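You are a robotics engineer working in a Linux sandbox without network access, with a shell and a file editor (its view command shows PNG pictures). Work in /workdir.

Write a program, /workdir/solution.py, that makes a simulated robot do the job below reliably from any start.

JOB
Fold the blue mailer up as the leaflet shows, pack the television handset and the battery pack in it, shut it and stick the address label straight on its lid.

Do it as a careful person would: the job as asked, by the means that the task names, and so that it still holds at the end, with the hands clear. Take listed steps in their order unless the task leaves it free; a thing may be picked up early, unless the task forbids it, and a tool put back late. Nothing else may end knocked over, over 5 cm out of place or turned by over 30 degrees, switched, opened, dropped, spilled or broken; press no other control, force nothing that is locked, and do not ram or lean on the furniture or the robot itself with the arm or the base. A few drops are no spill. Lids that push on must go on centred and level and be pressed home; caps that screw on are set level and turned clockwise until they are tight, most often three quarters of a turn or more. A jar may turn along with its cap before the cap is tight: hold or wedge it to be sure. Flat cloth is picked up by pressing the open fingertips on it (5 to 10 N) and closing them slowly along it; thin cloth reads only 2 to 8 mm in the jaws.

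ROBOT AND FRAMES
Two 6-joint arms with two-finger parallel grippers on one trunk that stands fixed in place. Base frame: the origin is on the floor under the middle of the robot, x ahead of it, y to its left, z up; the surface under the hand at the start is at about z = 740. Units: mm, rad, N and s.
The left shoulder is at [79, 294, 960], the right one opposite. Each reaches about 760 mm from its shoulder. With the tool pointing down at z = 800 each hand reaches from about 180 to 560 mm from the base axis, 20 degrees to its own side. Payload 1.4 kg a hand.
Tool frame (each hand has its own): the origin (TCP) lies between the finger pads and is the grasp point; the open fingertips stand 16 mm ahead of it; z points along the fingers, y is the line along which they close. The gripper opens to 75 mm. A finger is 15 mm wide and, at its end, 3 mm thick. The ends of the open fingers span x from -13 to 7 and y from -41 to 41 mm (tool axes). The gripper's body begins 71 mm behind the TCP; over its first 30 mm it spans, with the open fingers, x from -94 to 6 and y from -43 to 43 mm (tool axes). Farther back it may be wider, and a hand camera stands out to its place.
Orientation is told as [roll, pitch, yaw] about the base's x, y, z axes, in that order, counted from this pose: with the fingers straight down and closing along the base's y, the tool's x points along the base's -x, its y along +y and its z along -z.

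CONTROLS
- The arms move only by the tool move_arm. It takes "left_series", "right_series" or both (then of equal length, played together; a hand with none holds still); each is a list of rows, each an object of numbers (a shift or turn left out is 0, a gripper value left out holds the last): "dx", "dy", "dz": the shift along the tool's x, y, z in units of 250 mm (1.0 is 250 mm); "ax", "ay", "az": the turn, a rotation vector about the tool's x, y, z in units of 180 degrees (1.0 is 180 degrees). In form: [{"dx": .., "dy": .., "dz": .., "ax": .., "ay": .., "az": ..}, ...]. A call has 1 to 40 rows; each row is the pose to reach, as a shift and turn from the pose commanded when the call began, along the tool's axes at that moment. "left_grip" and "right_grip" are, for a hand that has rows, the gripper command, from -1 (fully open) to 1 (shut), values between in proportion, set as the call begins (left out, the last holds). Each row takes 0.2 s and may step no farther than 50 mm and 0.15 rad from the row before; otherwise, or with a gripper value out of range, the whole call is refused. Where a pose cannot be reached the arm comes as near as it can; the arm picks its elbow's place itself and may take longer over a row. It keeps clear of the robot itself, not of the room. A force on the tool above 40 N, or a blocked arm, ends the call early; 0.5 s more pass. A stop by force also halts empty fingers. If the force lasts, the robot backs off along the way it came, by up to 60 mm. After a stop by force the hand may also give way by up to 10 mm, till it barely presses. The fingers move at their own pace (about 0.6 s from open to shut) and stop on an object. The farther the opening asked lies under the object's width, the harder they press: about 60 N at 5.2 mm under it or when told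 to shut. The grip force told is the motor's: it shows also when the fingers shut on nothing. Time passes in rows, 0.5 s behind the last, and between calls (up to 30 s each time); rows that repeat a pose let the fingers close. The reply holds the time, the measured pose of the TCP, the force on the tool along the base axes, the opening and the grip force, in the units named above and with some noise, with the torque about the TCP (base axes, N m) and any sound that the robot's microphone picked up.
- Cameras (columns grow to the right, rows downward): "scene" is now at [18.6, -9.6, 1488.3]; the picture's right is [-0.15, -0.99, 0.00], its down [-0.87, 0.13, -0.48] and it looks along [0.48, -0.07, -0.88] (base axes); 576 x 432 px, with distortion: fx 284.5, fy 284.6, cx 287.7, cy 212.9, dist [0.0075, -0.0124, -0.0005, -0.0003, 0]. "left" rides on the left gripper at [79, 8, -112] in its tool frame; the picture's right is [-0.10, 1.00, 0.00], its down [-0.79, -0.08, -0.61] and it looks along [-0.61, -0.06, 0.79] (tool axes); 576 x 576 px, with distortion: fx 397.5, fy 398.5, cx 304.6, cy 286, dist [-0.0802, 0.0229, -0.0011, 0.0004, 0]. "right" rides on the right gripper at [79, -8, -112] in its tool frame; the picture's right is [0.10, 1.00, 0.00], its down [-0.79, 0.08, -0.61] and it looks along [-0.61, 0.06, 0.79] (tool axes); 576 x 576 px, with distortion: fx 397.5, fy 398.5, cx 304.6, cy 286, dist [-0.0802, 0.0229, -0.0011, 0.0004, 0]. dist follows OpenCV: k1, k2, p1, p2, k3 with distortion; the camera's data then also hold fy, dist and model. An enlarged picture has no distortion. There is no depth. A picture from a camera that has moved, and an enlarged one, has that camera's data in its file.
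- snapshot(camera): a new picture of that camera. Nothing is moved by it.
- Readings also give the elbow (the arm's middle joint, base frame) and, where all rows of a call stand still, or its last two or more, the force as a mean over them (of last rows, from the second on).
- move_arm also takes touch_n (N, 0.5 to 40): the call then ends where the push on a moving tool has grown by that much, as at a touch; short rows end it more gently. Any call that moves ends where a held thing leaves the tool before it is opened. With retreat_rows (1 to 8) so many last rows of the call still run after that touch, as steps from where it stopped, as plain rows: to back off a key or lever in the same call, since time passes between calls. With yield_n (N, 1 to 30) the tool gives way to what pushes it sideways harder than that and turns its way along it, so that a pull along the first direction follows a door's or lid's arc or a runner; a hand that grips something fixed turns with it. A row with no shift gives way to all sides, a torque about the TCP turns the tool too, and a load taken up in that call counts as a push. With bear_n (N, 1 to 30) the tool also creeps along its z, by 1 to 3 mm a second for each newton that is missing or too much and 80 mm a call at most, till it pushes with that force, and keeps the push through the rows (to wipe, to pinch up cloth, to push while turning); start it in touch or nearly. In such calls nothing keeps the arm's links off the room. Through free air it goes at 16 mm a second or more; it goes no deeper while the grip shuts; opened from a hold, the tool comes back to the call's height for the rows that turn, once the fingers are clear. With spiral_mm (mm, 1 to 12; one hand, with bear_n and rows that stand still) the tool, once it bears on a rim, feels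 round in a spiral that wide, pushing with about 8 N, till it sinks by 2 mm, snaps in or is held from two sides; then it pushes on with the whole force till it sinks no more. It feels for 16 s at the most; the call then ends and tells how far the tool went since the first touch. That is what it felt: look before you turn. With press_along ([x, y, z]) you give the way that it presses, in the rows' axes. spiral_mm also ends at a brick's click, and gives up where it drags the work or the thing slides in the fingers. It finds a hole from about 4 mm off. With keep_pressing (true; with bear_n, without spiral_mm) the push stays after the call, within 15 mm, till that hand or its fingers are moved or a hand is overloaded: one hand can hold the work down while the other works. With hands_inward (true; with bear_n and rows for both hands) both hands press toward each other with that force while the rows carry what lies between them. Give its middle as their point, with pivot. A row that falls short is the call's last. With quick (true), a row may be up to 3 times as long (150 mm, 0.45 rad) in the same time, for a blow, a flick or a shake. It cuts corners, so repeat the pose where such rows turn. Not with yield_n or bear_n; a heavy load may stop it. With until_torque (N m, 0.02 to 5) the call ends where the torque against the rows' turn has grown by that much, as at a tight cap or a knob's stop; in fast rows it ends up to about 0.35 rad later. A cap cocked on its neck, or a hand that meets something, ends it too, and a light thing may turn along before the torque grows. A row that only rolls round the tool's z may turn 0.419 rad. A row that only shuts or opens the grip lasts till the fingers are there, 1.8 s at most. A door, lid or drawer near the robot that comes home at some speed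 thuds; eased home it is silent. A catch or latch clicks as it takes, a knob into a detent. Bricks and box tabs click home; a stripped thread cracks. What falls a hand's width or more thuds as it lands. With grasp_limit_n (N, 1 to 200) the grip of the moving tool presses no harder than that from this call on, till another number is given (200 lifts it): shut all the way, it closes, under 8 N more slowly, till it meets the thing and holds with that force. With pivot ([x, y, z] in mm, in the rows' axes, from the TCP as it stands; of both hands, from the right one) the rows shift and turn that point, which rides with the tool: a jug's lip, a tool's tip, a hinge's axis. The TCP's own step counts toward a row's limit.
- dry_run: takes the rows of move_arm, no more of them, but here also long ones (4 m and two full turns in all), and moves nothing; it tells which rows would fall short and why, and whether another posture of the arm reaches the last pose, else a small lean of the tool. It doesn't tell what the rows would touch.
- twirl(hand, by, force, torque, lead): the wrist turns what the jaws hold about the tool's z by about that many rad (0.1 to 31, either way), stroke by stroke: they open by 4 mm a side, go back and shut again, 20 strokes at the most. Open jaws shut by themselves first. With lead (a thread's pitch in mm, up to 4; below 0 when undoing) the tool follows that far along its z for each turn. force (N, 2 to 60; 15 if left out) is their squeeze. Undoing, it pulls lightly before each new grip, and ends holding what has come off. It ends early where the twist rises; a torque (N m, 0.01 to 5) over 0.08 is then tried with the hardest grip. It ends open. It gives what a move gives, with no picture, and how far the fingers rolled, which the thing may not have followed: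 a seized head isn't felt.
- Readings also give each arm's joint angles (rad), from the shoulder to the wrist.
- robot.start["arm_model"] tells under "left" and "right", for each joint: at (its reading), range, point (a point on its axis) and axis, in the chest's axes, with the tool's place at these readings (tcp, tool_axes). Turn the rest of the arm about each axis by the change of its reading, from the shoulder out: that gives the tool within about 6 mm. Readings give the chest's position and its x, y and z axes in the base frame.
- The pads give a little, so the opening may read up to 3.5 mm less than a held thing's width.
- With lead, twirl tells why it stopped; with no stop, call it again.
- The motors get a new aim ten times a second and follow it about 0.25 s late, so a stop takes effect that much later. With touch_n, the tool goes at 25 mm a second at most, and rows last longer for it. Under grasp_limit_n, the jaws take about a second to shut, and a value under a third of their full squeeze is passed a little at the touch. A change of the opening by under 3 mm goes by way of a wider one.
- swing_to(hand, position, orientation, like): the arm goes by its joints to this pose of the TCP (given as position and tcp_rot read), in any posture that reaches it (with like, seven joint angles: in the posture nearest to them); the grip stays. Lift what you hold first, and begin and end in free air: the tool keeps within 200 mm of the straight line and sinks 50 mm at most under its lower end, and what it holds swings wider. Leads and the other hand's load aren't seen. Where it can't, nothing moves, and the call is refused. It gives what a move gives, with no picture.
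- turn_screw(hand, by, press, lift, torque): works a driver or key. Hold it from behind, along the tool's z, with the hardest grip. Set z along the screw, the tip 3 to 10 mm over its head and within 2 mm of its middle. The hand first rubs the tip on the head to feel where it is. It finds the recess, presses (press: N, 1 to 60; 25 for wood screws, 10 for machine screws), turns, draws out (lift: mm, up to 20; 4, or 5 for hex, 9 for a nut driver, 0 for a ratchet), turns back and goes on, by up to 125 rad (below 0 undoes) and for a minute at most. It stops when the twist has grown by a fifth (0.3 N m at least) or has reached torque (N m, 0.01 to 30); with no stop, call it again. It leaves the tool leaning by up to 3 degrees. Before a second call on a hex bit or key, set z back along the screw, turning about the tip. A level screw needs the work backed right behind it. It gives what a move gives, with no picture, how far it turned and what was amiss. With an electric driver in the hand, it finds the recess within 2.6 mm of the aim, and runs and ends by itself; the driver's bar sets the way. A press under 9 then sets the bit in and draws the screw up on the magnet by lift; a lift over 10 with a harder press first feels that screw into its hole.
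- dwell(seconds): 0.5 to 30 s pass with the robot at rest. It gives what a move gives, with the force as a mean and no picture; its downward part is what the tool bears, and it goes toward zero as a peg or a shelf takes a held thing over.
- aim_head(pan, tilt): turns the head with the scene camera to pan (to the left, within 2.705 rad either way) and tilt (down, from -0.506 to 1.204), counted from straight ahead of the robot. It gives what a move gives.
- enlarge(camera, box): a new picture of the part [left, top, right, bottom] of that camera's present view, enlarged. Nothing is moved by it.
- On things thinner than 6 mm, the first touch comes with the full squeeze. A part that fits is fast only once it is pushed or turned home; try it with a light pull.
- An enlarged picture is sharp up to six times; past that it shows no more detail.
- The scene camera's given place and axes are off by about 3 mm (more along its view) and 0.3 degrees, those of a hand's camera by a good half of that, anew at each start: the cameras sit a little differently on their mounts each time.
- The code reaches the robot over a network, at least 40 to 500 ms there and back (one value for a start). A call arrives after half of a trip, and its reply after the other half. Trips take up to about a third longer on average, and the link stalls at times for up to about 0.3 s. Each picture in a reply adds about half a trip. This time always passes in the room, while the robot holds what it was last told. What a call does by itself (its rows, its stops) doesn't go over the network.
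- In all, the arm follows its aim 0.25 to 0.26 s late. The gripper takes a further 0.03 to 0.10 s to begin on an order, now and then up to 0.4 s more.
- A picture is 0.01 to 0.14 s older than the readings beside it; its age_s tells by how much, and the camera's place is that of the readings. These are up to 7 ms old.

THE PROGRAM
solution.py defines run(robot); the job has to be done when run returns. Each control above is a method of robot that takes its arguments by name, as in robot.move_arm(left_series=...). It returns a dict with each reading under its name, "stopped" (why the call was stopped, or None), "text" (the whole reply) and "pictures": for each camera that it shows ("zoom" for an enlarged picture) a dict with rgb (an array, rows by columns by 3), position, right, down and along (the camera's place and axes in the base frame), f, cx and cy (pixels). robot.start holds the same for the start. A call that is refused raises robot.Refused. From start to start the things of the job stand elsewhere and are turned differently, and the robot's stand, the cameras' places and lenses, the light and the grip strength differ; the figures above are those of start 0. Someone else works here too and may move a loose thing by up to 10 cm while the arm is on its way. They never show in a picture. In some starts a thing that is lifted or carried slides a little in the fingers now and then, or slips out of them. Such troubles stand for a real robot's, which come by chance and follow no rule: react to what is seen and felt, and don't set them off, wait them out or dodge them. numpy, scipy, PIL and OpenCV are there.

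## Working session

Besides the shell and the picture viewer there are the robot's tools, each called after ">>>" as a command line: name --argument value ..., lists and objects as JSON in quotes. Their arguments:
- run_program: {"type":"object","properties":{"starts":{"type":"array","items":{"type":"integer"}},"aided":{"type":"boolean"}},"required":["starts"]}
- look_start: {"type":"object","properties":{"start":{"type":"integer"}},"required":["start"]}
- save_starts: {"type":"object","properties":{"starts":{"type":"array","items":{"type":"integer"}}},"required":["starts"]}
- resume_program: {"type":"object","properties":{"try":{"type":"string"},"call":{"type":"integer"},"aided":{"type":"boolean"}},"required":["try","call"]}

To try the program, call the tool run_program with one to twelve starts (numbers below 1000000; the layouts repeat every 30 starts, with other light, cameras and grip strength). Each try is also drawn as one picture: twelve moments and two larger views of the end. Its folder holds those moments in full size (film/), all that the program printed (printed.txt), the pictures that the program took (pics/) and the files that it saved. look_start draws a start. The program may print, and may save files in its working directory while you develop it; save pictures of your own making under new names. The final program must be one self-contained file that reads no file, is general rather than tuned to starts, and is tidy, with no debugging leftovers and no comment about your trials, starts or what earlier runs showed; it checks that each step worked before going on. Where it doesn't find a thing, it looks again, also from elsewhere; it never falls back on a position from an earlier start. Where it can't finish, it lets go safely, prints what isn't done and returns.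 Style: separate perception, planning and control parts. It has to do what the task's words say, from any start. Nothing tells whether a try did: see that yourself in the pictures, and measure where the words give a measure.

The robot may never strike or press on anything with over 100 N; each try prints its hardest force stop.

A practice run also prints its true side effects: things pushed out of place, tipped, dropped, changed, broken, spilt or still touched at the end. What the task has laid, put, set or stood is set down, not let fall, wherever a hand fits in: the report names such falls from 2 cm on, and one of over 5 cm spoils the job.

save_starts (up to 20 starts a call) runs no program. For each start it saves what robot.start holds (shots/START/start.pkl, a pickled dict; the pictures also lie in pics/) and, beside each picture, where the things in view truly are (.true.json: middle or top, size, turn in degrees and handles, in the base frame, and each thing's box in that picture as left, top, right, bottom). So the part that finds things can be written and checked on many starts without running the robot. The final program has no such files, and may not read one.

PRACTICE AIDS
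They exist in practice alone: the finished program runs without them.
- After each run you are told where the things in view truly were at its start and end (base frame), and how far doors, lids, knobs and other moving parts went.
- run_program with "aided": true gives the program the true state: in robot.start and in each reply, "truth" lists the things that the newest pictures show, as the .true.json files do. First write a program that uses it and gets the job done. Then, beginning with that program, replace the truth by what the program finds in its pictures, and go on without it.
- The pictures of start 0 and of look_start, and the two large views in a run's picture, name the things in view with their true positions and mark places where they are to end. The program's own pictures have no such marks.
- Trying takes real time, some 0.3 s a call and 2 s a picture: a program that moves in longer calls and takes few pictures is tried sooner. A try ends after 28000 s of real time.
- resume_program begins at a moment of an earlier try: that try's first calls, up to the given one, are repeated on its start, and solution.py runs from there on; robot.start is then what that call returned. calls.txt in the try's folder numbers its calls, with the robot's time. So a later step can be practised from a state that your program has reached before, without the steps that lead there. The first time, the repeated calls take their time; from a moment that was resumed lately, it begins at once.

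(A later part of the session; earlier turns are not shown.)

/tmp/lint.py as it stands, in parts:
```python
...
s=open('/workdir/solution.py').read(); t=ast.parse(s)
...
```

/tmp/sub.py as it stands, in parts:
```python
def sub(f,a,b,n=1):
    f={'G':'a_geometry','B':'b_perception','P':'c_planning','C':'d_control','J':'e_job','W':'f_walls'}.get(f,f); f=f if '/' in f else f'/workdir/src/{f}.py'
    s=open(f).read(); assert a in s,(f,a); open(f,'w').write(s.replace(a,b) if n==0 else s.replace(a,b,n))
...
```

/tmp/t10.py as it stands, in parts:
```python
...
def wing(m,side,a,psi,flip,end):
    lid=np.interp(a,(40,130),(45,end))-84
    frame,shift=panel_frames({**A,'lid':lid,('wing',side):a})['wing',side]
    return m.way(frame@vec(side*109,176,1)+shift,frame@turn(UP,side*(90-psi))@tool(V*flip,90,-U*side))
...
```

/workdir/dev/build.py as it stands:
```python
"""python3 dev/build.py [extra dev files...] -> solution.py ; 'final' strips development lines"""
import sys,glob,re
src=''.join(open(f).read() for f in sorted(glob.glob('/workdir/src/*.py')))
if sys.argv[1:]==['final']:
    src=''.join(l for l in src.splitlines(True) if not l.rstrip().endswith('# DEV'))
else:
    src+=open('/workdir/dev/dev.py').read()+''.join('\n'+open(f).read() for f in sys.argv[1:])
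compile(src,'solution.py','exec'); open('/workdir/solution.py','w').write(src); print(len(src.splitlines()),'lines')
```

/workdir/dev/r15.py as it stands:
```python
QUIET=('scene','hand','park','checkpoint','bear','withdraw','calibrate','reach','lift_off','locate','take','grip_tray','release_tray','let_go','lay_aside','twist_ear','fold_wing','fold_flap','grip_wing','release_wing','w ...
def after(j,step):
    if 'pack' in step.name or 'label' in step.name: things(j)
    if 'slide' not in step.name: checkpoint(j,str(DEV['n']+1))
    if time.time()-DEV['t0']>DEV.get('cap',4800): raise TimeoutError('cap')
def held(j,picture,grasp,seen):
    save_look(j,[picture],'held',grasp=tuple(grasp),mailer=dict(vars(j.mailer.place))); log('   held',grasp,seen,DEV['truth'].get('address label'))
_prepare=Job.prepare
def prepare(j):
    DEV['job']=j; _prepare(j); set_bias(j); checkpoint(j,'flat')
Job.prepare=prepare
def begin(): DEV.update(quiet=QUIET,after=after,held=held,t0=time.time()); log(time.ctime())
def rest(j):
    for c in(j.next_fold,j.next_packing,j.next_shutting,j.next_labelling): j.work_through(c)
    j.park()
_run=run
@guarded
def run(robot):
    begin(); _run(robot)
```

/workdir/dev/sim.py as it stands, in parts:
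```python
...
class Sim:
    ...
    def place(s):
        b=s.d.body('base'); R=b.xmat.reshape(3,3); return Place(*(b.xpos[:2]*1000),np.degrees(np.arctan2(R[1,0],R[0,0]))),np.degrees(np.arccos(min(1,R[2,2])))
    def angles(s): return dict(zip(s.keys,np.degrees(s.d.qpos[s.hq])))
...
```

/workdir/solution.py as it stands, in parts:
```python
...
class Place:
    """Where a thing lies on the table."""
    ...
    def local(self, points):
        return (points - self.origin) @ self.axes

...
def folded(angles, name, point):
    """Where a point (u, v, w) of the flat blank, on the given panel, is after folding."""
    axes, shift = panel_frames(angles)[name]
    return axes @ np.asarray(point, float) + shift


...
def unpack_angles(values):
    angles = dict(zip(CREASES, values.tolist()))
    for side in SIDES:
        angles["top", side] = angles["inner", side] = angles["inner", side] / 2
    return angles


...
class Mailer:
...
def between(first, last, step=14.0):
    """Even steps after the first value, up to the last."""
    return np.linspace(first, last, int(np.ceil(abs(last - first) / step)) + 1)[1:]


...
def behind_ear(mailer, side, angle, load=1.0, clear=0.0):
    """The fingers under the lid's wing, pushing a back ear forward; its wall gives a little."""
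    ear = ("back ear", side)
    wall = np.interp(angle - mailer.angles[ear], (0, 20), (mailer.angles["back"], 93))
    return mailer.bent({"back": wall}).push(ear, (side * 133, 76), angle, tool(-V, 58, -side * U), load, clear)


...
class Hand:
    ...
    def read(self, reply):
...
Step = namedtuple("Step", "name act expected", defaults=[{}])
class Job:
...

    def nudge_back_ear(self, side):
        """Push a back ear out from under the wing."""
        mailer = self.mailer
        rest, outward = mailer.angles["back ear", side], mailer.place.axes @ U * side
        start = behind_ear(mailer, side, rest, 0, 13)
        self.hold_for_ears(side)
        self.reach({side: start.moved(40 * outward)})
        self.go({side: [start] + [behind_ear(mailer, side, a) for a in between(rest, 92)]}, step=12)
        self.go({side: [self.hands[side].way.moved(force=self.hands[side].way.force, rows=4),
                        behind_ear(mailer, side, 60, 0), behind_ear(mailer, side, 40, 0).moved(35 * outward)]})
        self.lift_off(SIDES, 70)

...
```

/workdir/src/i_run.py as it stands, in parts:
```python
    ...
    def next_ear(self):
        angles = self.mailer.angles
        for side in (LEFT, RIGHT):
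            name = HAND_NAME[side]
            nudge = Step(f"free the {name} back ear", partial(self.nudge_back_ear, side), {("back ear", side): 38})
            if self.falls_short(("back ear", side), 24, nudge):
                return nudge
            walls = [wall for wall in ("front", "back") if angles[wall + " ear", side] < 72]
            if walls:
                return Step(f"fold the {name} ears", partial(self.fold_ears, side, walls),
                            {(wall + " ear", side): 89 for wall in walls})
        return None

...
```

View /workdir/pics/s111.png

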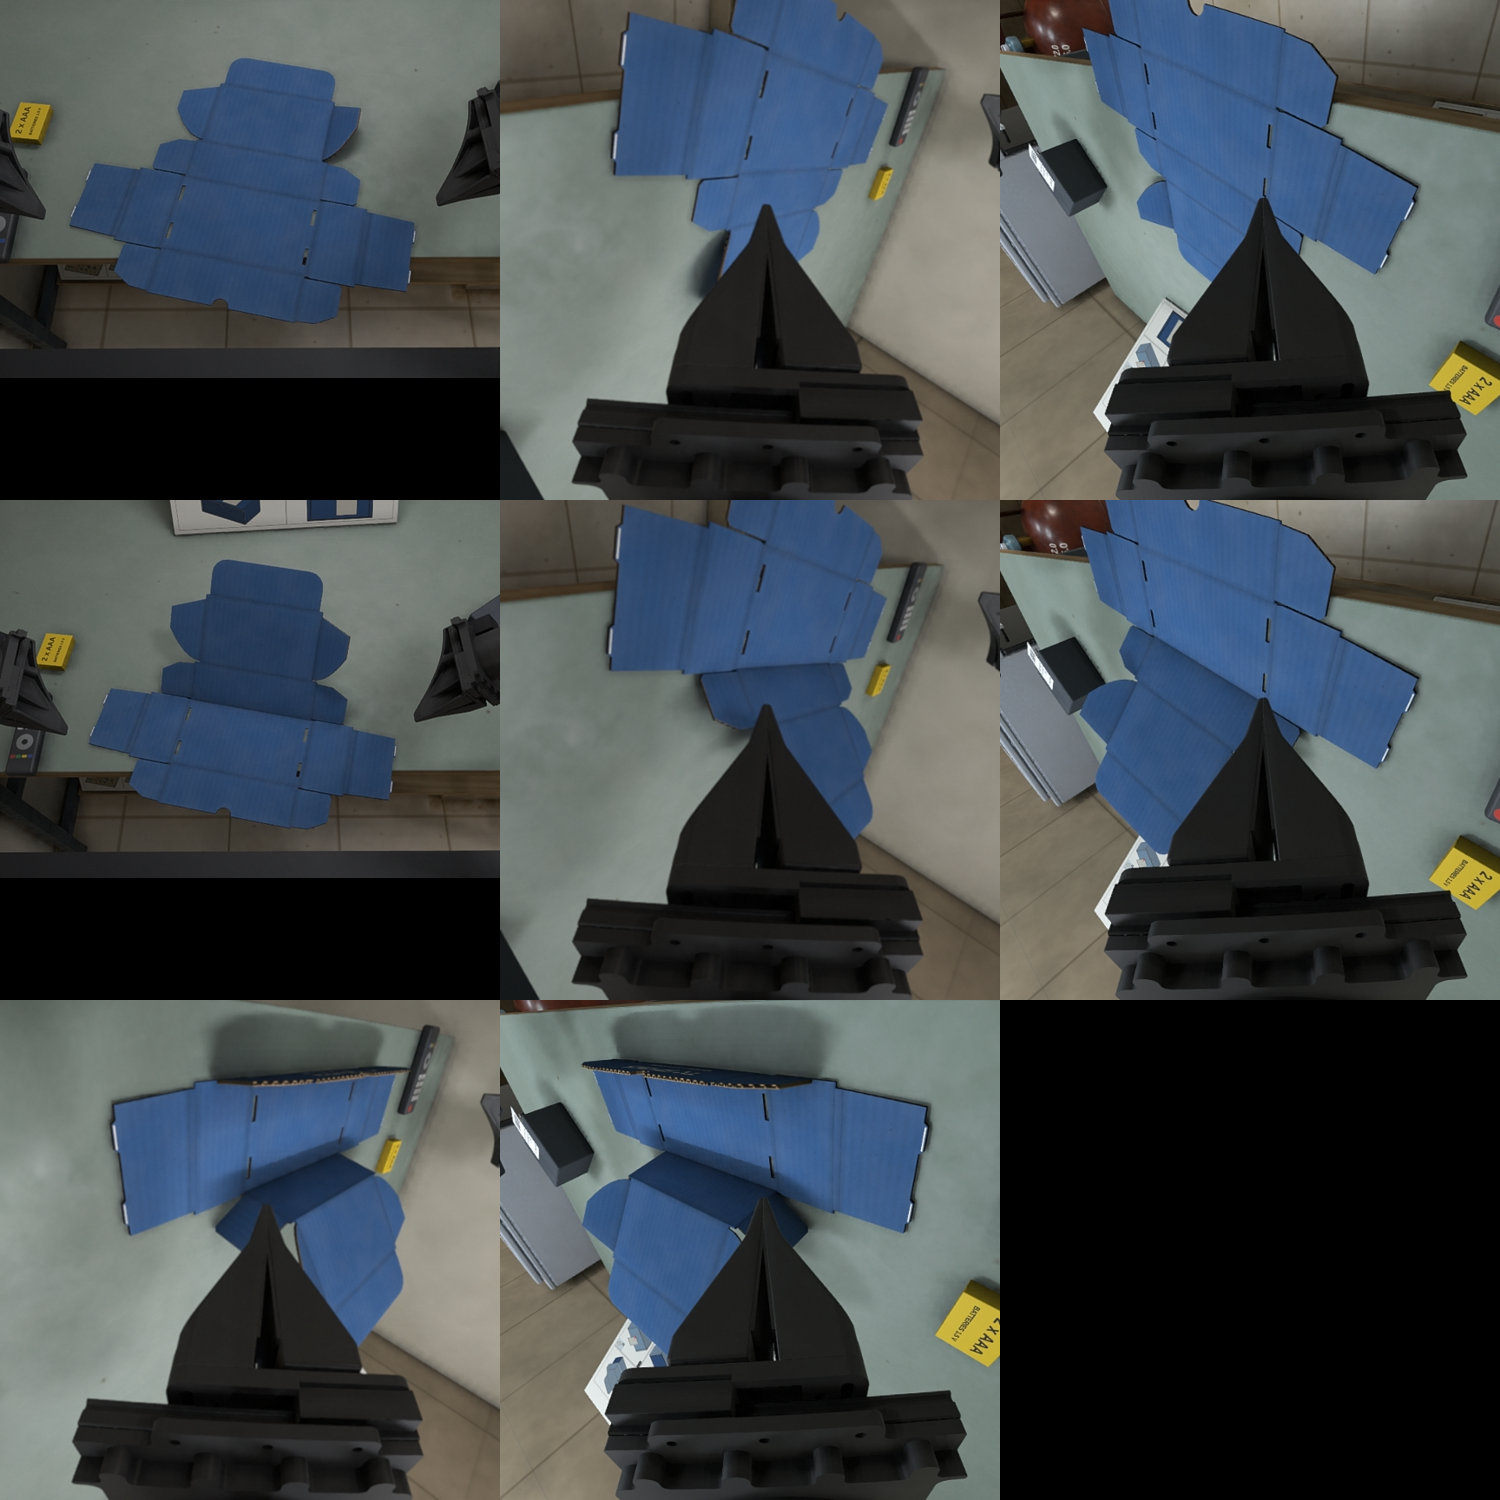

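View /workdir/pics/ends093.png

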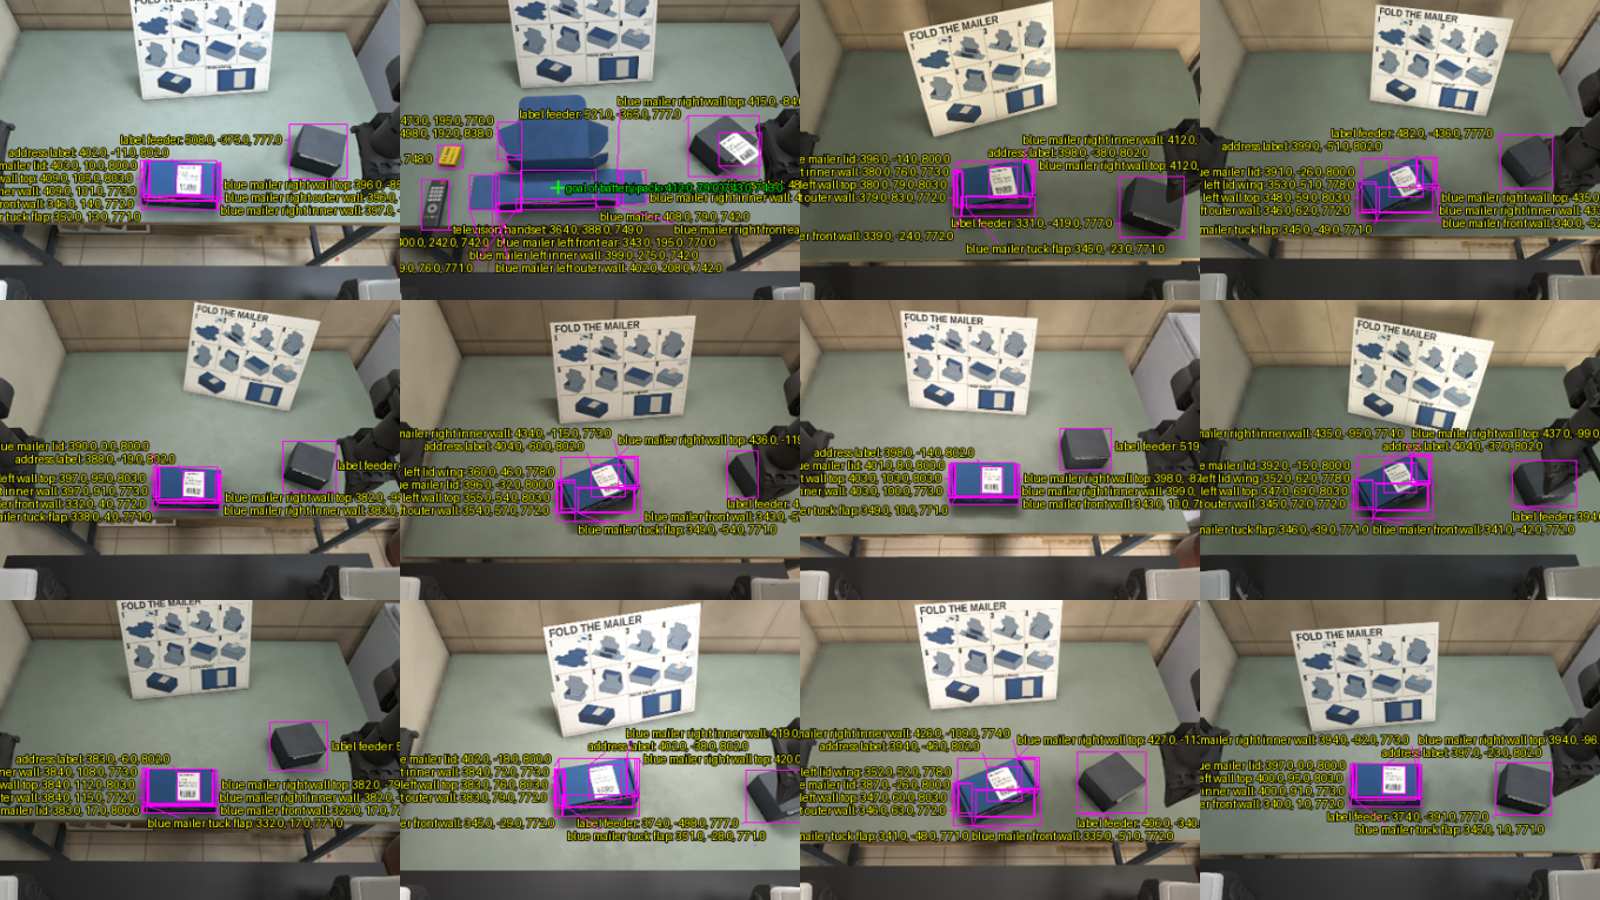

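```bash
cd /workdir; cat > /tmp/e2.py <<'EOF'
exec(open('/workdir/dev/sub.py').read())
sub(W,'''    def nudge_back_ear(self, side):
        """Push a back ear out from under the wing."""
        mailer = self.mailer
        rest, outward = mailer.angles["back ear", side], mailer.place.axes @ U * side
        start = behind_ear(mailer, side, rest, 0, 13)
''','''    def nudge_back_ear(self, side, misses):
        """Push a back ear out from under the wing; after a miss, come in farther behind it."""
        mailer = self.mailer
        rest, outward = mailer.angles["back ear", side] - 14 * misses, mailer.place.axes @ U * side
        start = behind_ear(mailer, side, rest, 0, 13 + 6 * misses)
''')
I='/workdir/src/i_run.py'
sub(I,'''            nudge = Step(f"free the {name} back ear", partial(self.nudge_back_ear, side), {("back ear", side): 38})
''','''            free = f"free the {name} back ear"
            nudge = Step(free, partial(self.nudge_back_ear, side, min(self.attempts[free], 2)),
                         {("back ear", side): 38})
''')
EOF
python3 /tmp/e2.py; grep -n "nudge_back_ear" src/*.py dev/aided.py dev/r15.py /tmp/s2.py; python3 dev/build.py final; python3 /tmp/lint.py; python3 - <<'EOF'
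import solution as s, numpy as np
from collections import defaultdict
A=s.unpack_angles(np.zeros(len(s.CREASES))); A.update({'back':87,'lid':-33,'front':81})
for side in s.SIDES: A['back ear',side]=-24
m=s.Mailer(s.Place(408,79,-88),A)
for side in s.SIDES:
    true={**A,('back ear',side):-40.5}
    print('ear tip',s.folded(true,('back ear',side),(side*144.2,76,0)).round())
    for k in range(3):
        rest=-24-14*k
        w=s.behind_ear(m,side,rest,0,13+6*k)
        print(side,k,m.place.local(w.point).round(),[tuple(m.place.local(s.behind_ear(m,side,a).point).round().astype(int)) for a in s.between(rest,92)][:3])
EOF
diff bak/final_093.py solution.py
```

```text
src/f_walls.py:148:    def nudge_back_ear(self, side, misses):
src/i_run.py:47:            nudge = Step(free, partial(self.nudge_back_ear, side, min(self.attempts[free], 2)),
2628 lines
unused ['run']
attrs only stored set()
undefined set()
long [] False 2629
ear tip [132.  88.  21.]
1 0 [124.  83.  22.] [(np.int64(132), np.int64(62), np.int64(23)), (np.int64(133), np.int64(53), np.int64(23)), (np.int64(132), np.int64(44), np.int64(23))]
1 1 [113.  94.  21.] [(np.int64(129), np.int64(72), np.int64(22)), (np.int64(132), np.int64(63), np.int64(23)), (np.int64(133), np.int64(53), np.int64(23))]
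1 2 [ 98. 101.  21.] [(np.int64(124), np.int64(80), np.int64(22)), (np.int64(129), np.int64(73), np.int64(22)), (np.int64(132), np.int64(63), np.int64(23))]
ear tip [-132.   88.   21.]
-1 0 [-124.   83.   22.] [(np.int64(-132), np.int64(62), np.int64(23)), (np.int64(-133), np.int64(53), np.int64(23)), (np.int64(-132), np.int64(44), np.int64(23))]
-1 1 [-113.   94.   21.] [(np.int64(-129), np.int64(72), np.int64(22)), (np.int64(-132), np.int64(63), np.int64(23)), (np.int64(-133), np.int64(53), np.int64(23))]
-1 2 [-98. 101.  21.] [(np.int64(-124), np.int64(80), np.int64(22)), (np.int64(-129), np.int64(73), np.int64(22)), (np.int64(-132), np.int64(63), np.int64(23))]
2000,2001c2000,2001
<     def nudge_back_ear(self, side):
<         """Push a back ear out from under the wing."""
---
>     def nudge_back_ear(self, side, misses):
>         """Push a back ear out from under the wing; after a miss, come in farther behind it."""
2003,2004c2003,2004
<         rest, outward = mailer.angles["back ear", side], mailer.place.axes @ U * side
<         start = behind_ear(mailer, side, rest, 0, 13)
---
>         rest, outward = mailer.angles["back ear", side] - 14 * misses, mailer.place.axes @ U * side
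>         start = behind_ear(mailer, side, rest, 0, 13 + 6 * misses)
2459c2459,2461
<             nudge = Step(f"free the {name} back ear", partial(self.nudge_back_ear, side), {("back ear", side): 38})
---
>             free = f"free the {name} back ear"
>             nudge = Step(free, partial(self.nudge_back_ear, side, min(self.attempts[free], 2)),
>                          {("back ear", side): 38})
```

```bash
cd /workdir; cp solution.py bak/final_094.py; grep -c DEV solution.py
```

```text
0
```

>>> run_program --starts '[111,141,122,123,124,125,126,127,128,129,130,131]'

```text
start 111: the program ran to its end; ended at 1443 s after 589 calls; force stops 0; side effects: none; picture: runs/094_start111/film.png
truly, at the start (base frame, mm): blue mailer middle [463.0, -33.0, 741.0], turned -103.0 degrees; television handset middle [629.0, 204.0, 749.0], turned 165.0 degrees; blue mailer inside top [467.0, -34.0, 743.0], turned -103.0 degrees; battery pack middle [552.0, 300.0, 748.0], turned -48.0 degrees; address label middle [488.0, -388.0, 815.0], turned -54.0 degrees; blue mailer right front ear middle [355.0, -130.0, 741.0], turned to -0.0 degrees (shut 90.0, open 0.0); blue mailer right outer wall middle [433.0, -159.0, 741.0], turned to -0.0 degrees (shut 90.0, open 0.0); blue mailer front wall middle [381.0, -14.0, 741.0], turned to 0.0 degrees (shut 90.0, open 0.0); blue mailer right wall top middle [425.0, -192.0, 741.0], turned to 0.0 degrees (shut 90.0, open 0.0); blue mailer right inner wall middle [418.0, -224.0, 741.0], turned to 0.0 degrees (shut 90.0, open 0.0); blue mailer right back ear middle [516.0, -168.0, 741.0], turned to 0.0 degrees (shut 90.0, open 0.0); blue mailer back wall middle [545.0, -52.0, 741.0], turned to -0.0 degrees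 (shut 90.0, open 0.0); blue mailer left front ear middle [409.0, 102.0, 741.0], turned to -0.0 degrees (shut 90.0, open 0.0); blue mailer left outer wall middle [492.0, 93.0, 741.0], turned to -0.0 degrees (shut 90.0, open 0.0); blue mailer right lid wing middle [601.0, -178.0, 741.0], turned to 0.0 degrees (shut 90.0, open 0.0); label feeder middle [521.0, -365.0, 777.0], turned -54.0 degrees
truly, at the end (base frame, mm): blue mailer middle [401.0, -14.0, 741.0], turned -62.0 degrees; address label middle [416.0, -33.0, 802.0], turned -61.0 degrees; blue mailer right front ear middle [416.0, -114.0, 773.0], turned to 89.5 degrees (shut 90.0, open 0.0); label feeder middle [521.0, -365.0, 777.0], turned -54.0 degrees; blue mailer right wall top middle [446.0, -98.0, 803.0], turned to 87.7 degrees (shut 90.0, open 0.0); blue mailer left wall top middle [355.0, 70.0, 803.0], turned to 87.8 degrees (shut 90.0, open 0.0); blue mailer right outer wall middle [447.0, -101.0, 772.0], turned to 89.5 degrees (shut 90.0, open 0.0); blue mailer right lid wing middle [441.0, -87.0, 778.0], turned to 98.2 degrees (shut 90.0, open 0.0); blue mailer right inner wall middle [444.0, -94.0, 773.0], turned to 91.6 degrees (shut 90.0, open 0.0); blue mailer left outer wall middle [354.0, 73.0, 772.0], turned to 89.5 degrees (shut 90.0, open 0.0); blue mailer front wall middle [350.0, -41.0, 772.0], turned to 83.8 degrees (shut 90.0, open 0.0); blue mailer tuck flap middle [355.0, -39.0, 771.0], turned to 88.2 degrees (shut 90.0, open 0.0); blue mailer left inner wall middle [357.0, 66.0, 773.0], turned to 91.5 degrees (shut 90.0, open 0.0); blue mailer left lid wing middle [360.0, 63.0, 778.0], turned to 90.2 degrees (shut 90.0, open 0.0); blue mailer left front ear middle [326.0, 54.0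, 773.0], turned to 89.4 degrees (shut 90.0, open 0.0); blue mailer lid middle [401.0, -14.0, 800.0], turned to 91.3 degrees (shut 90.0, open 0.0)
truly, parts that move: blue mailer right front ear turns from 90 (shut) to 0 (open) degrees: -0 at the start, -5.3 to 150.3 on the way, 89.5 at the end; blue mailer right outer wall turns from 90 (shut) to 0 (open) degrees: -0 at the start, -0.1 to 90.6 on the way, 89.5 at the end; blue mailer front wall turns from 90 (shut) to 0 (open) degrees: 0 at the start, -0.1 to 137.4 on the way, 83.8 at the end; blue mailer right wall top turns from 90 (shut) to 0 (open) degrees: 0 at the start, 0 to 90.9 on the way, 87.7 at the end; blue mailer right inner wall turns from 90 (shut) to 0 (open) degrees: 0 at the start, 0 to 111.1 on the way, 91.6 at the end; blue mailer right back ear turns from 90 (shut) to 0 (open) degrees: 0 at the start, -70 to 149.1 on the way, 89.5 at the end; blue mailer back wall turns from 90 (shut) to 0 (open) degrees: -0 at the start, -0 to 158.6 on the way, 91.3 at the end; blue mailer left front ear turns from 90 (shut) to 0 (open) degrees: -0 at the start, -5.3 to 150 on the way, 89.4 at the end
Done; the label is 0 degrees off straight.

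start 141: the program ran to its end; ended at 1344 s after 572 calls; force stops 0; side effects: none; picture: runs/094_start141/film.png
truly, at the start (base frame, mm): blue mailer middle [463.0, -33.0, 741.0], turned -103.0 degrees; television handset middle [629.0, 204.0, 749.0], turned 165.0 degrees; blue mailer inside top [467.0, -34.0, 743.0], turned -103.0 degrees; battery pack middle [552.0, 300.0, 748.0], turned -48.0 degrees; address label middle [488.0, -388.0, 815.0], turned -54.0 degrees; blue mailer left front ear middle [409.0, 102.0, 741.0], turned to -0.0 degrees (shut 90.0, open 0.0); blue mailer right front ear middle [355.0, -130.0, 741.0], turned to -0.0 degrees (shut 90.0, open 0.0); blue mailer front wall middle [381.0, -14.0, 741.0], turned to 0.0 degrees (shut 90.0, open 0.0); blue mailer right wall top middle [425.0, -192.0, 741.0], turned to 0.0 degrees (shut 90.0, open 0.0); blue mailer right outer wall middle [433.0, -159.0, 741.0], turned to -0.0 degrees (shut 90.0, open 0.0); blue mailer right inner wall middle [418.0, -224.0, 741.0], turned to 0.0 degrees (shut 90.0, open 0.0); blue mailer left outer wall middle [492.0, 93.0, 741.0], turned to -0.0 degrees (shut 90.0, open 0.0); blue mailer left wall top middle [500.0, 125.0, 741.0], turned to 0.0 degrees (shut 90.0, open 0.0); blue mailer left inner wall middle [508.0, 158.0, 741.0], turned to 0.0 degrees (shut 90.0, open 0.0); blue mailer right back ear middle [516.0, -168.0, 741.0], turned to 0.0 degrees (shut 90.0, open 0.0); blue mailer left back ear middle [571.0, 63.0, 741.0], turned to 0.0 degrees (shut 90.0, open 0.0)
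truly, at the end (base frame, mm): blue mailer middle [399.0, -11.0, 741.0], turned -62.0 degrees; address label middle [412.0, -29.0, 802.0], turned -62.0 degrees; blue mailer right front ear middle [414.0, -111.0, 773.0], turned to 89.4 degrees (shut 90.0, open 0.0); label feeder middle [521.0, -364.0, 777.0], turned -53.0 degrees; blue mailer right wall top middle [444.0, -95.0, 803.0], turned to 83.0 degrees (shut 90.0, open 0.0); blue mailer left wall top middle [354.0, 73.0, 803.0], turned to 82.6 degrees (shut 90.0, open 0.0); blue mailer right outer wall middle [446.0, -98.0, 772.0], turned to 89.6 degrees (shut 90.0, open 0.0); blue mailer right lid wing middle [440.0, -86.0, 778.0], turned to 93.6 degrees (shut 90.0, open 0.0); blue mailer right inner wall middle [442.0, -91.0, 773.0], turned to 96.3 degrees (shut 90.0, open 0.0); blue mailer left outer wall middle [352.0, 76.0, 772.0], turned to 89.6 degrees (shut 90.0, open 0.0); blue mailer front wall middle [348.0, -38.0, 772.0], turned to 83.3 degrees (shut 90.0, open 0.0); blue mailer tuck flap middle [354.0, -35.0, 771.0], turned to 88.1 degrees (shut 90.0, open 0.0); blue mailer left inner wall middle [356.0, 70.0, 773.0], turned to 96.7 degrees (shut 90.0, open 0.0); blue mailer left lid wing middle [359.0, 66.0, 778.0], turned to 90.9 degrees (shut 90.0, open 0.0); blue mailer left front ear middle [324.0, 57.0, 773.0], turned to 89.5 degrees (shut 90.0, open 0.0); blue mailer lid middle [399.0, -11.0, 800.0], turned to 91.3 degrees (shut 90.0, open 0.0)
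truly, parts that move: blue mailer left front ear turns from 90 (shut) to 0 (open) degrees: -0 at the start, -8.7 to 150.3 on the way, 89.5 at the end; blue mailer right front ear turns from 90 (shut) to 0 (open) degrees: -0 at the start, -8.7 to 150.2 on the way, 89.4 at the end; blue mailer front wall turns from 90 (shut) to 0 (open) degrees: 0 at the start, -0.1 to 139.1 on the way, 83.3 at the end; blue mailer right wall top turns from 90 (shut) to 0 (open) degrees: 0 at the start, 0 to 83.9 on the way, 83 at the end; blue mailer right outer wall turns from 90 (shut) to 0 (open) degrees: -0 at the start, -0.1 to 92.1 on the way, 89.6 at the end; blue mailer right inner wall turns from 90 (shut) to 0 (open) degrees: 0 at the start, 0 to 111.2 on the way, 96.3 at the end; blue mailer left outer wall turns from 90 (shut) to 0 (open) degrees: -0 at the start, -0.1 to 91.8 on the way, 89.6 at the end; blue mailer left wall top turns from 90 (shut) to 0 (open) degrees: 0 at the start, 0 to 87.6 on the way, 82.6 at the end
Done; the label is 0 degrees off straight.

start 122: the program ran to its end; ended at 1124 s after 502 calls; force stops 0; side effects: none; picture: runs/094_start122/film.png
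truly, at the start (base frame, mm): blue mailer middle [455.0, -18.0, 741.0], turned -78.0 degrees; television handset middle [390.0, 417.0, 749.0], turned -121.0 degrees; blue mailer inside top [459.0, -17.0, 743.0], turned -78.0 degrees; battery pack middle [581.0, 280.0, 748.0], turned 14.0 degrees; address label middle [475.0, -355.0, 815.0], turned -59.0 degrees; blue mailer left inner wall middle [414.0, 174.0, 741.0], turned to 0.0 degrees (shut 90.0, open 0.0); blue mailer left wall top middle [421.0, 141.0, 741.0], turned to 0.0 degrees (shut 90.0, open 0.0); blue mailer left front ear middle [349.0, 80.0, 741.0], turned to -0.0 degrees (shut 90.0, open 0.0); blue mailer left outer wall middle [428.0, 108.0, 741.0], turned to -0.0 degrees (shut 90.0, open 0.0); blue mailer right front ear middle [399.0, -152.0, 741.0], turned to -0.0 degrees (shut 90.0, open 0.0); blue mailer front wall middle [373.0, -36.0, 741.0], turned to 0.0 degrees (shut 90.0, open 0.0); blue mailer left back ear middle [511.0, 116.0, 741.0], turned to 0.0 degrees (shut 90.0, open 0.0); blue mailer right outer wall middle [483.0, -144.0, 741.0], turned to -0.0 degrees (shut 90.0, open 0.0); blue mailer right wall top middle [490.0, -177.0, 741.0], turned to 0.0 degrees (shut 90.0, open 0.0); blue mailer right inner wall middle [497.0, -210.0, 741.0], turned to 0.0 degrees (shut 90.0, open 0.0); blue mailer left lid wing middle [596.0, 125.0, 741.0], turned to 0.0 degrees (shut 90.0, open 0.0)
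truly, at the end (base frame, mm): blue mailer middle [386.0, -27.0, 741.0], turned -65.0 degrees; address label middle [393.0, -50.0, 802.0], turned -64.0 degrees; blue mailer right front ear middle [397.0, -127.0, 773.0], turned to 89.4 degrees (shut 90.0, open 0.0); blue mailer right wall top middle [427.0, -113.0, 803.0], turned to 87.1 degrees (shut 90.0, open 0.0); blue mailer left wall top middle [346.0, 59.0, 803.0], turned to 86.5 degrees (shut 90.0, open 0.0); label feeder middle [510.0, -335.0, 777.0], turned -59.0 degrees; blue mailer right outer wall middle [428.0, -116.0, 772.0], turned to 89.5 degrees (shut 90.0, open 0.0); blue mailer right lid wing middle [424.0, -104.0, 778.0], turned to 92.5 degrees (shut 90.0, open 0.0); blue mailer right inner wall middle [425.0, -110.0, 773.0], turned to 92.3 degrees (shut 90.0, open 0.0); blue mailer left outer wall middle [344.0, 62.0, 772.0], turned to 89.6 degrees (shut 90.0, open 0.0); blue mailer front wall middle [335.0, -51.0, 772.0], turned to 83.8 degrees (shut 90.0, open 0.0); blue mailer left inner wall middle [348.0, 56.0, 773.0], turned to 92.8 degrees (shut 90.0, open 0.0); blue mailer left front ear middle [316.0, 45.0, 773.0], turned to 89.4 degrees (shut 90.0, open 0.0); blue mailer tuck flap middle [340.0, -49.0, 771.0], turned to 88.2 degrees (shut 90.0, open 0.0); blue mailer left lid wing middle [351.0, 51.0, 778.0], turned to 92.6 degrees (shut 90.0, open 0.0); blue mailer lid middle [387.0, -27.0, 800.0], turned to 91.3 degrees (shut 90.0, open 0.0)
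truly, parts that move: blue mailer left inner wall turns from 90 (shut) to 0 (open) degrees: 0 at the start, 0 to 110.4 on the way, 92.8 at the end; blue mailer left wall top turns from 90 (shut) to 0 (open) degrees: 0 at the start, 0 to 90.1 on the way, 86.5 at the end; blue mailer left front ear turns from 90 (shut) to 0 (open) degrees: -0 at the start, -8.3 to 149.7 on the way, 89.4 at the end; blue mailer left outer wall turns from 90 (shut) to 0 (open) degrees: -0 at the start, -0.1 to 90.8 on the way, 89.6 at the end; blue mailer right front ear turns from 90 (shut) to 0 (open) degrees: -0 at the start, -8.3 to 148.9 on the way, 89.4 at the end; blue mailer front wall turns from 90 (shut) to 0 (open) degrees: 0 at the start, 0 to 138.9 on the way, 83.8 at the end; blue mailer left back ear turns from 90 (shut) to 0 (open) degrees: 0 at the start, -11.3 to 148.7 on the way, 89.5 at the end; blue mailer right outer wall turns from 90 (shut) to 0 (open) degrees: -0 at the start, -0.1 to 91.7 on the way, 89.5 at the end
Done; the label is 0 degrees off straight.

start 123: the program ran to its end; ended at 1187 s after 554 calls; force stops 0; side effects: none; picture: runs/094_start123/film.png
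truly, at the start (base frame, mm): blue mailer middle [293.0, -43.0, 741.0], turned -99.0 degrees; television handset middle [328.0, 278.0, 749.0], turned 74.0 degrees; blue mailer inside top [297.0, -44.0, 743.0], turned -99.0 degrees; battery pack middle [427.0, 212.0, 748.0], turned -49.0 degrees; address label middle [296.0, -366.0, 815.0], turned -75.0 degrees; blue mailer left wall top middle [320.0, 117.0, 741.0], turned to 0.0 degrees (shut 90.0, open 0.0); blue mailer left outer wall middle [314.0, 84.0, 741.0], turned to -0.0 degrees (shut 90.0, open 0.0); blue mailer left inner wall middle [325.0, 150.0, 741.0], turned to 0.0 degrees (shut 90.0, open 0.0); blue mailer left back ear middle [395.0, 60.0, 741.0], turned to 0.0 degrees (shut 90.0, open 0.0); blue mailer left front ear middle [231.0, 87.0, 741.0], turned to -0.0 degrees (shut 90.0, open 0.0); blue mailer front wall middle [210.0, -30.0, 741.0], turned to 0.0 degrees (shut 90.0, open 0.0); blue mailer right outer wall middle [272.0, -171.0, 741.0], turned to -0.0 degrees (shut 90.0, open 0.0); blue mailer right front ear middle [192.0, -147.0, 741.0], turned to -0.0 degrees (shut 90.0, open 0.0); blue mailer back wall middle [377.0, -57.0, 741.0], turned to -0.0 degrees (shut 90.0, open 0.0); blue mailer left lid wing middle [477.0, 37.0, 741.0], turned to 0.0 degrees (shut 90.0, open 0.0); blue mailer right wall top middle [267.0, -204.0, 741.0], turned to 0.0 degrees (shut 90.0, open 0.0)
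truly, at the end (base frame, mm): blue mailer middle [397.0, -19.0, 741.0], turned -79.0 degrees; address label middle [396.0, -46.0, 802.0], turned -79.0 degrees; label feeder middle [335.0, -355.0, 777.0], turned -75.0 degrees; blue mailer right wall top middle [415.0, -112.0, 803.0], turned to 86.5 degrees (shut 90.0, open 0.0); blue mailer right front ear middle [382.0, -119.0, 773.0], turned to 89.4 degrees (shut 90.0, open 0.0); blue mailer left wall top middle [379.0, 75.0, 803.0], turned to 84.0 degrees (shut 90.0, open 0.0); blue mailer left front ear middle [346.0, 68.0, 773.0], turned to 89.4 degrees (shut 90.0, open 0.0); blue mailer right outer wall middle [416.0, -116.0, 772.0], turned to 89.6 degrees (shut 90.0, open 0.0); blue mailer right inner wall middle [415.0, -109.0, 773.0], turned to 92.8 degrees (shut 90.0, open 0.0); blue mailer left outer wall middle [379.0, 78.0, 772.0], turned to 89.6 degrees (shut 90.0, open 0.0); blue mailer right lid wing middle [414.0, -101.0, 778.0], turned to 98.3 degrees (shut 90.0, open 0.0); blue mailer left inner wall middle [380.0, 71.0, 773.0], turned to 95.2 degrees (shut 90.0, open 0.0); blue mailer left lid wing middle [382.0, 66.0, 778.0], turned to 90.8 degrees (shut 90.0, open 0.0); blue mailer front wall middle [341.0, -30.0, 772.0], turned to 83.7 degrees (shut 90.0, open 0.0); blue mailer tuck flap middle [347.0, -29.0, 771.0], turned to 88.2 degrees (shut 90.0, open 0.0); blue mailer lid middle [398.0, -19.0, 800.0], turned to 91.3 degrees (shut 90.0, open 0.0)
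truly, parts that move: blue mailer left wall top turns from 90 (shut) to 0 (open) degrees: 0 at the start, -0.1 to 90.6 on the way, 84 at the end; blue mailer left outer wall turns from 90 (shut) to 0 (open) degrees: -0 at the start, -0.1 to 91.1 on the way, 89.6 at the end; blue mailer left inner wall turns from 90 (shut) to 0 (open) degrees: 0 at the start, 0 to 112.6 on the way, 95.2 at the end; blue mailer left back ear turns from 90 (shut) to 0 (open) degrees: 0 at the start, -11 to 148.8 on the way, 89.5 at the end; blue mailer left front ear turns from 90 (shut) to 0 (open) degrees: -0 at the start, -10.3 to 149.8 on the way, 89.4 at the end; blue mailer front wall turns from 90 (shut) to 0 (open) degrees: 0 at the start, 0 to 139.8 on the way, 83.7 at the end; blue mailer right outer wall turns from 90 (shut) to 0 (open) degrees: -0 at the start, -0.1 to 91.1 on the way, 89.6 at the end; blue mailer right front ear turns from 90 (shut) to 0 (open) degrees: -0 at the start, -10.3 to 149.6 on the way, 89.4 at the end
Done; the label is 0 degrees off straight.

start 124: the program ran to its end; ended at 1366 s after 587 calls; force stops 0; side effects: none; picture: runs/094_start124/film.png
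truly, at the start (base frame, mm): blue mailer middle [416.0, -128.0, 742.0], turned 134.0 degrees; television handset middle [252.0, 123.0, 749.0], turned -55.0 degrees; blue mailer inside top [413.0, -131.0, 743.0], turned 134.0 degrees; battery pack middle [431.0, 110.0, 748.0], turned 4.0 degrees; address label middle [372.0, -452.0, 815.0], turned -86.0 degrees; blue mailer lid middle [295.0, -245.0, 742.0], turned to 0.0 degrees (shut 90.0, open 0.0); blue mailer back wall middle [355.0, -187.0, 742.0], turned to -0.0 degrees (shut 90.0, open 0.0); blue mailer tuck flap middle [238.0, -300.0, 742.0], turned to 0.0 degrees (shut 90.0, open 0.0); blue mailer left lid wing middle [371.0, -324.0, 742.0], turned to -0.0 degrees (shut 90.0, open 0.0); blue mailer right lid wing middle [219.0, -167.0, 742.0], turned to -0.0 degrees (shut 90.0, open 0.0); blue mailer right inner wall middle [279.0, 13.0, 742.0], turned to 0.0 degrees (shut 90.0, open 0.0); blue mailer left back ear middle [439.0, -272.0, 742.0], turned to -0.0 degrees (shut 90.0, open 0.0); blue mailer right wall top middle [302.0, -11.0, 742.0], turned to 0.0 degrees (shut 90.0, open 0.0); blue mailer right back ear middle [273.0, -101.0, 742.0], turned to -0.0 degrees (shut 90.0, open 0.0); blue mailer right outer wall middle [326.0, -36.0, 742.0], turned to -0.0 degrees (shut 90.0, open 0.0); blue mailer right front ear middle [393.0, 15.0, 742.0], turned to -0.0 degrees (shut 90.0, open 0.0)
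truly, at the end (base frame, mm): blue mailer middle [400.0, -25.0, 741.0], turned -64.0 degrees; address label middle [409.0, -48.0, 802.0], turned -64.0 degrees; label feeder middle [413.0, -449.0, 777.0], turned -86.0 degrees; blue mailer right front ear middle [412.0, -125.0, 773.0], turned to 89.4 degrees (shut 90.0, open 0.0); blue mailer right wall top middle [442.0, -110.0, 803.0], turned to 84.1 degrees (shut 90.0, open 0.0); blue mailer left wall top middle [359.0, 61.0, 803.0], turned to 82.8 degrees (shut 90.0, open 0.0); blue mailer right outer wall middle [443.0, -113.0, 772.0], turned to 89.6 degrees (shut 90.0, open 0.0); blue mailer left outer wall middle [357.0, 64.0, 772.0], turned to 89.6 degrees (shut 90.0, open 0.0); blue mailer right lid wing middle [438.0, -101.0, 778.0], turned to 95.9 degrees (shut 90.0, open 0.0); blue mailer right inner wall middle [440.0, -107.0, 773.0], turned to 95.2 degrees (shut 90.0, open 0.0); blue mailer left inner wall middle [361.0, 57.0, 773.0], turned to 96.5 degrees (shut 90.0, open 0.0); blue mailer front wall middle [349.0, -50.0, 772.0], turned to 83.9 degrees (shut 90.0, open 0.0); blue mailer left front ear middle [329.0, 46.0, 773.0], turned to 89.4 degrees (shut 90.0, open 0.0); blue mailer left lid wing middle [364.0, 53.0, 778.0], turned to 91.4 degrees (shut 90.0, open 0.0); blue mailer tuck flap middle [354.0, -47.0, 771.0], turned to 88.2 degrees (shut 90.0, open 0.0); blue mailer lid middle [401.0, -25.0, 800.0], turned to 91.3 degrees (shut 90.0, open 0.0)
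truly, parts that move: blue mailer lid turns from 90 (shut) to 0 (open) degrees: 0 at the start, -60.9 to 91.3 on the way, 91.3 at the end; blue mailer back wall turns from 90 (shut) to 0 (open) degrees: -0 at the start, -0 to 146.7 on the way, 91.3 at the end; blue mailer tuck flap turns from 90 (shut) to 0 (open) degrees: 0 at the start, -2.3 to 119 on the way, 88.2 at the end; blue mailer left lid wing turns from 90 (shut) to 0 (open) degrees: -0 at the start, -0 to 162.3 on the way, 91.4 at the end; blue mailer right lid wing turns from 90 (shut) to 0 (open) degrees: -0 at the start, -0 to 166.4 on the way, 95.9 at the end; blue mailer right inner wall turns from 90 (shut) to 0 (open) degrees: 0 at the start, 0 to 110.6 on the way, 95.2 at the end; blue mailer left back ear turns from 90 (shut) to 0 (open) degrees: -0 at the start, -13.3 to 149.4 on the way, 89.5 at the end; blue mailer right wall top turns from 90 (shut) to 0 (open) degrees: 0 at the start, 0 to 91.2 on the way, 84.1 at the end
Trying again: the right hand does not reach [477.  22. 742.].
Done; the label is 0 degrees off straight.

start 125: the program ran to its end; ended at 1276 s after 548 calls; force stops 0; side effects: none; picture: runs/094_start125/film.png
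truly, at the start (base frame, mm): blue mailer middle [468.0, -110.0, 741.0], turned -124.0 degrees; television handset middle [547.0, 149.0, 749.0], turned 46.0 degrees; blue mailer inside top [471.0, -112.0, 743.0], turned -124.0 degrees; battery pack middle [434.0, 173.0, 748.0], turned 87.0 degrees; address label middle [402.0, -470.0, 815.0], turned -95.0 degrees; blue mailer right front ear middle [332.0, -162.0, 741.0], turned to -0.0 degrees (shut 90.0, open 0.0); blue mailer right outer wall middle [395.0, -217.0, 741.0], turned to -0.0 degrees (shut 90.0, open 0.0); blue mailer right wall top middle [376.0, -245.0, 741.0], turned to 0.0 degrees (shut 90.0, open 0.0); blue mailer right inner wall middle [357.0, -272.0, 741.0], turned to 0.0 degrees (shut 90.0, open 0.0); blue mailer front wall middle [398.0, -63.0, 741.0], turned to 0.0 degrees (shut 90.0, open 0.0); blue mailer left front ear middle [466.0, 35.0, 741.0], turned to -0.0 degrees (shut 90.0, open 0.0); blue mailer right back ear middle [470.0, -255.0, 741.0], turned to 0.0 degrees (shut 90.0, open 0.0); blue mailer back wall middle [538.0, -158.0, 741.0], turned to -0.0 degrees (shut 90.0, open 0.0); blue mailer left outer wall middle [540.0, -4.0, 741.0], turned to -0.0 degrees (shut 90.0, open 0.0); blue mailer left wall top middle [559.0, 24.0, 741.0], turned to 0.0 degrees (shut 90.0, open 0.0); blue mailer right lid wing middle [545.0, -295.0, 741.0], turned to 0.0 degrees (shut 90.0, open 0.0)
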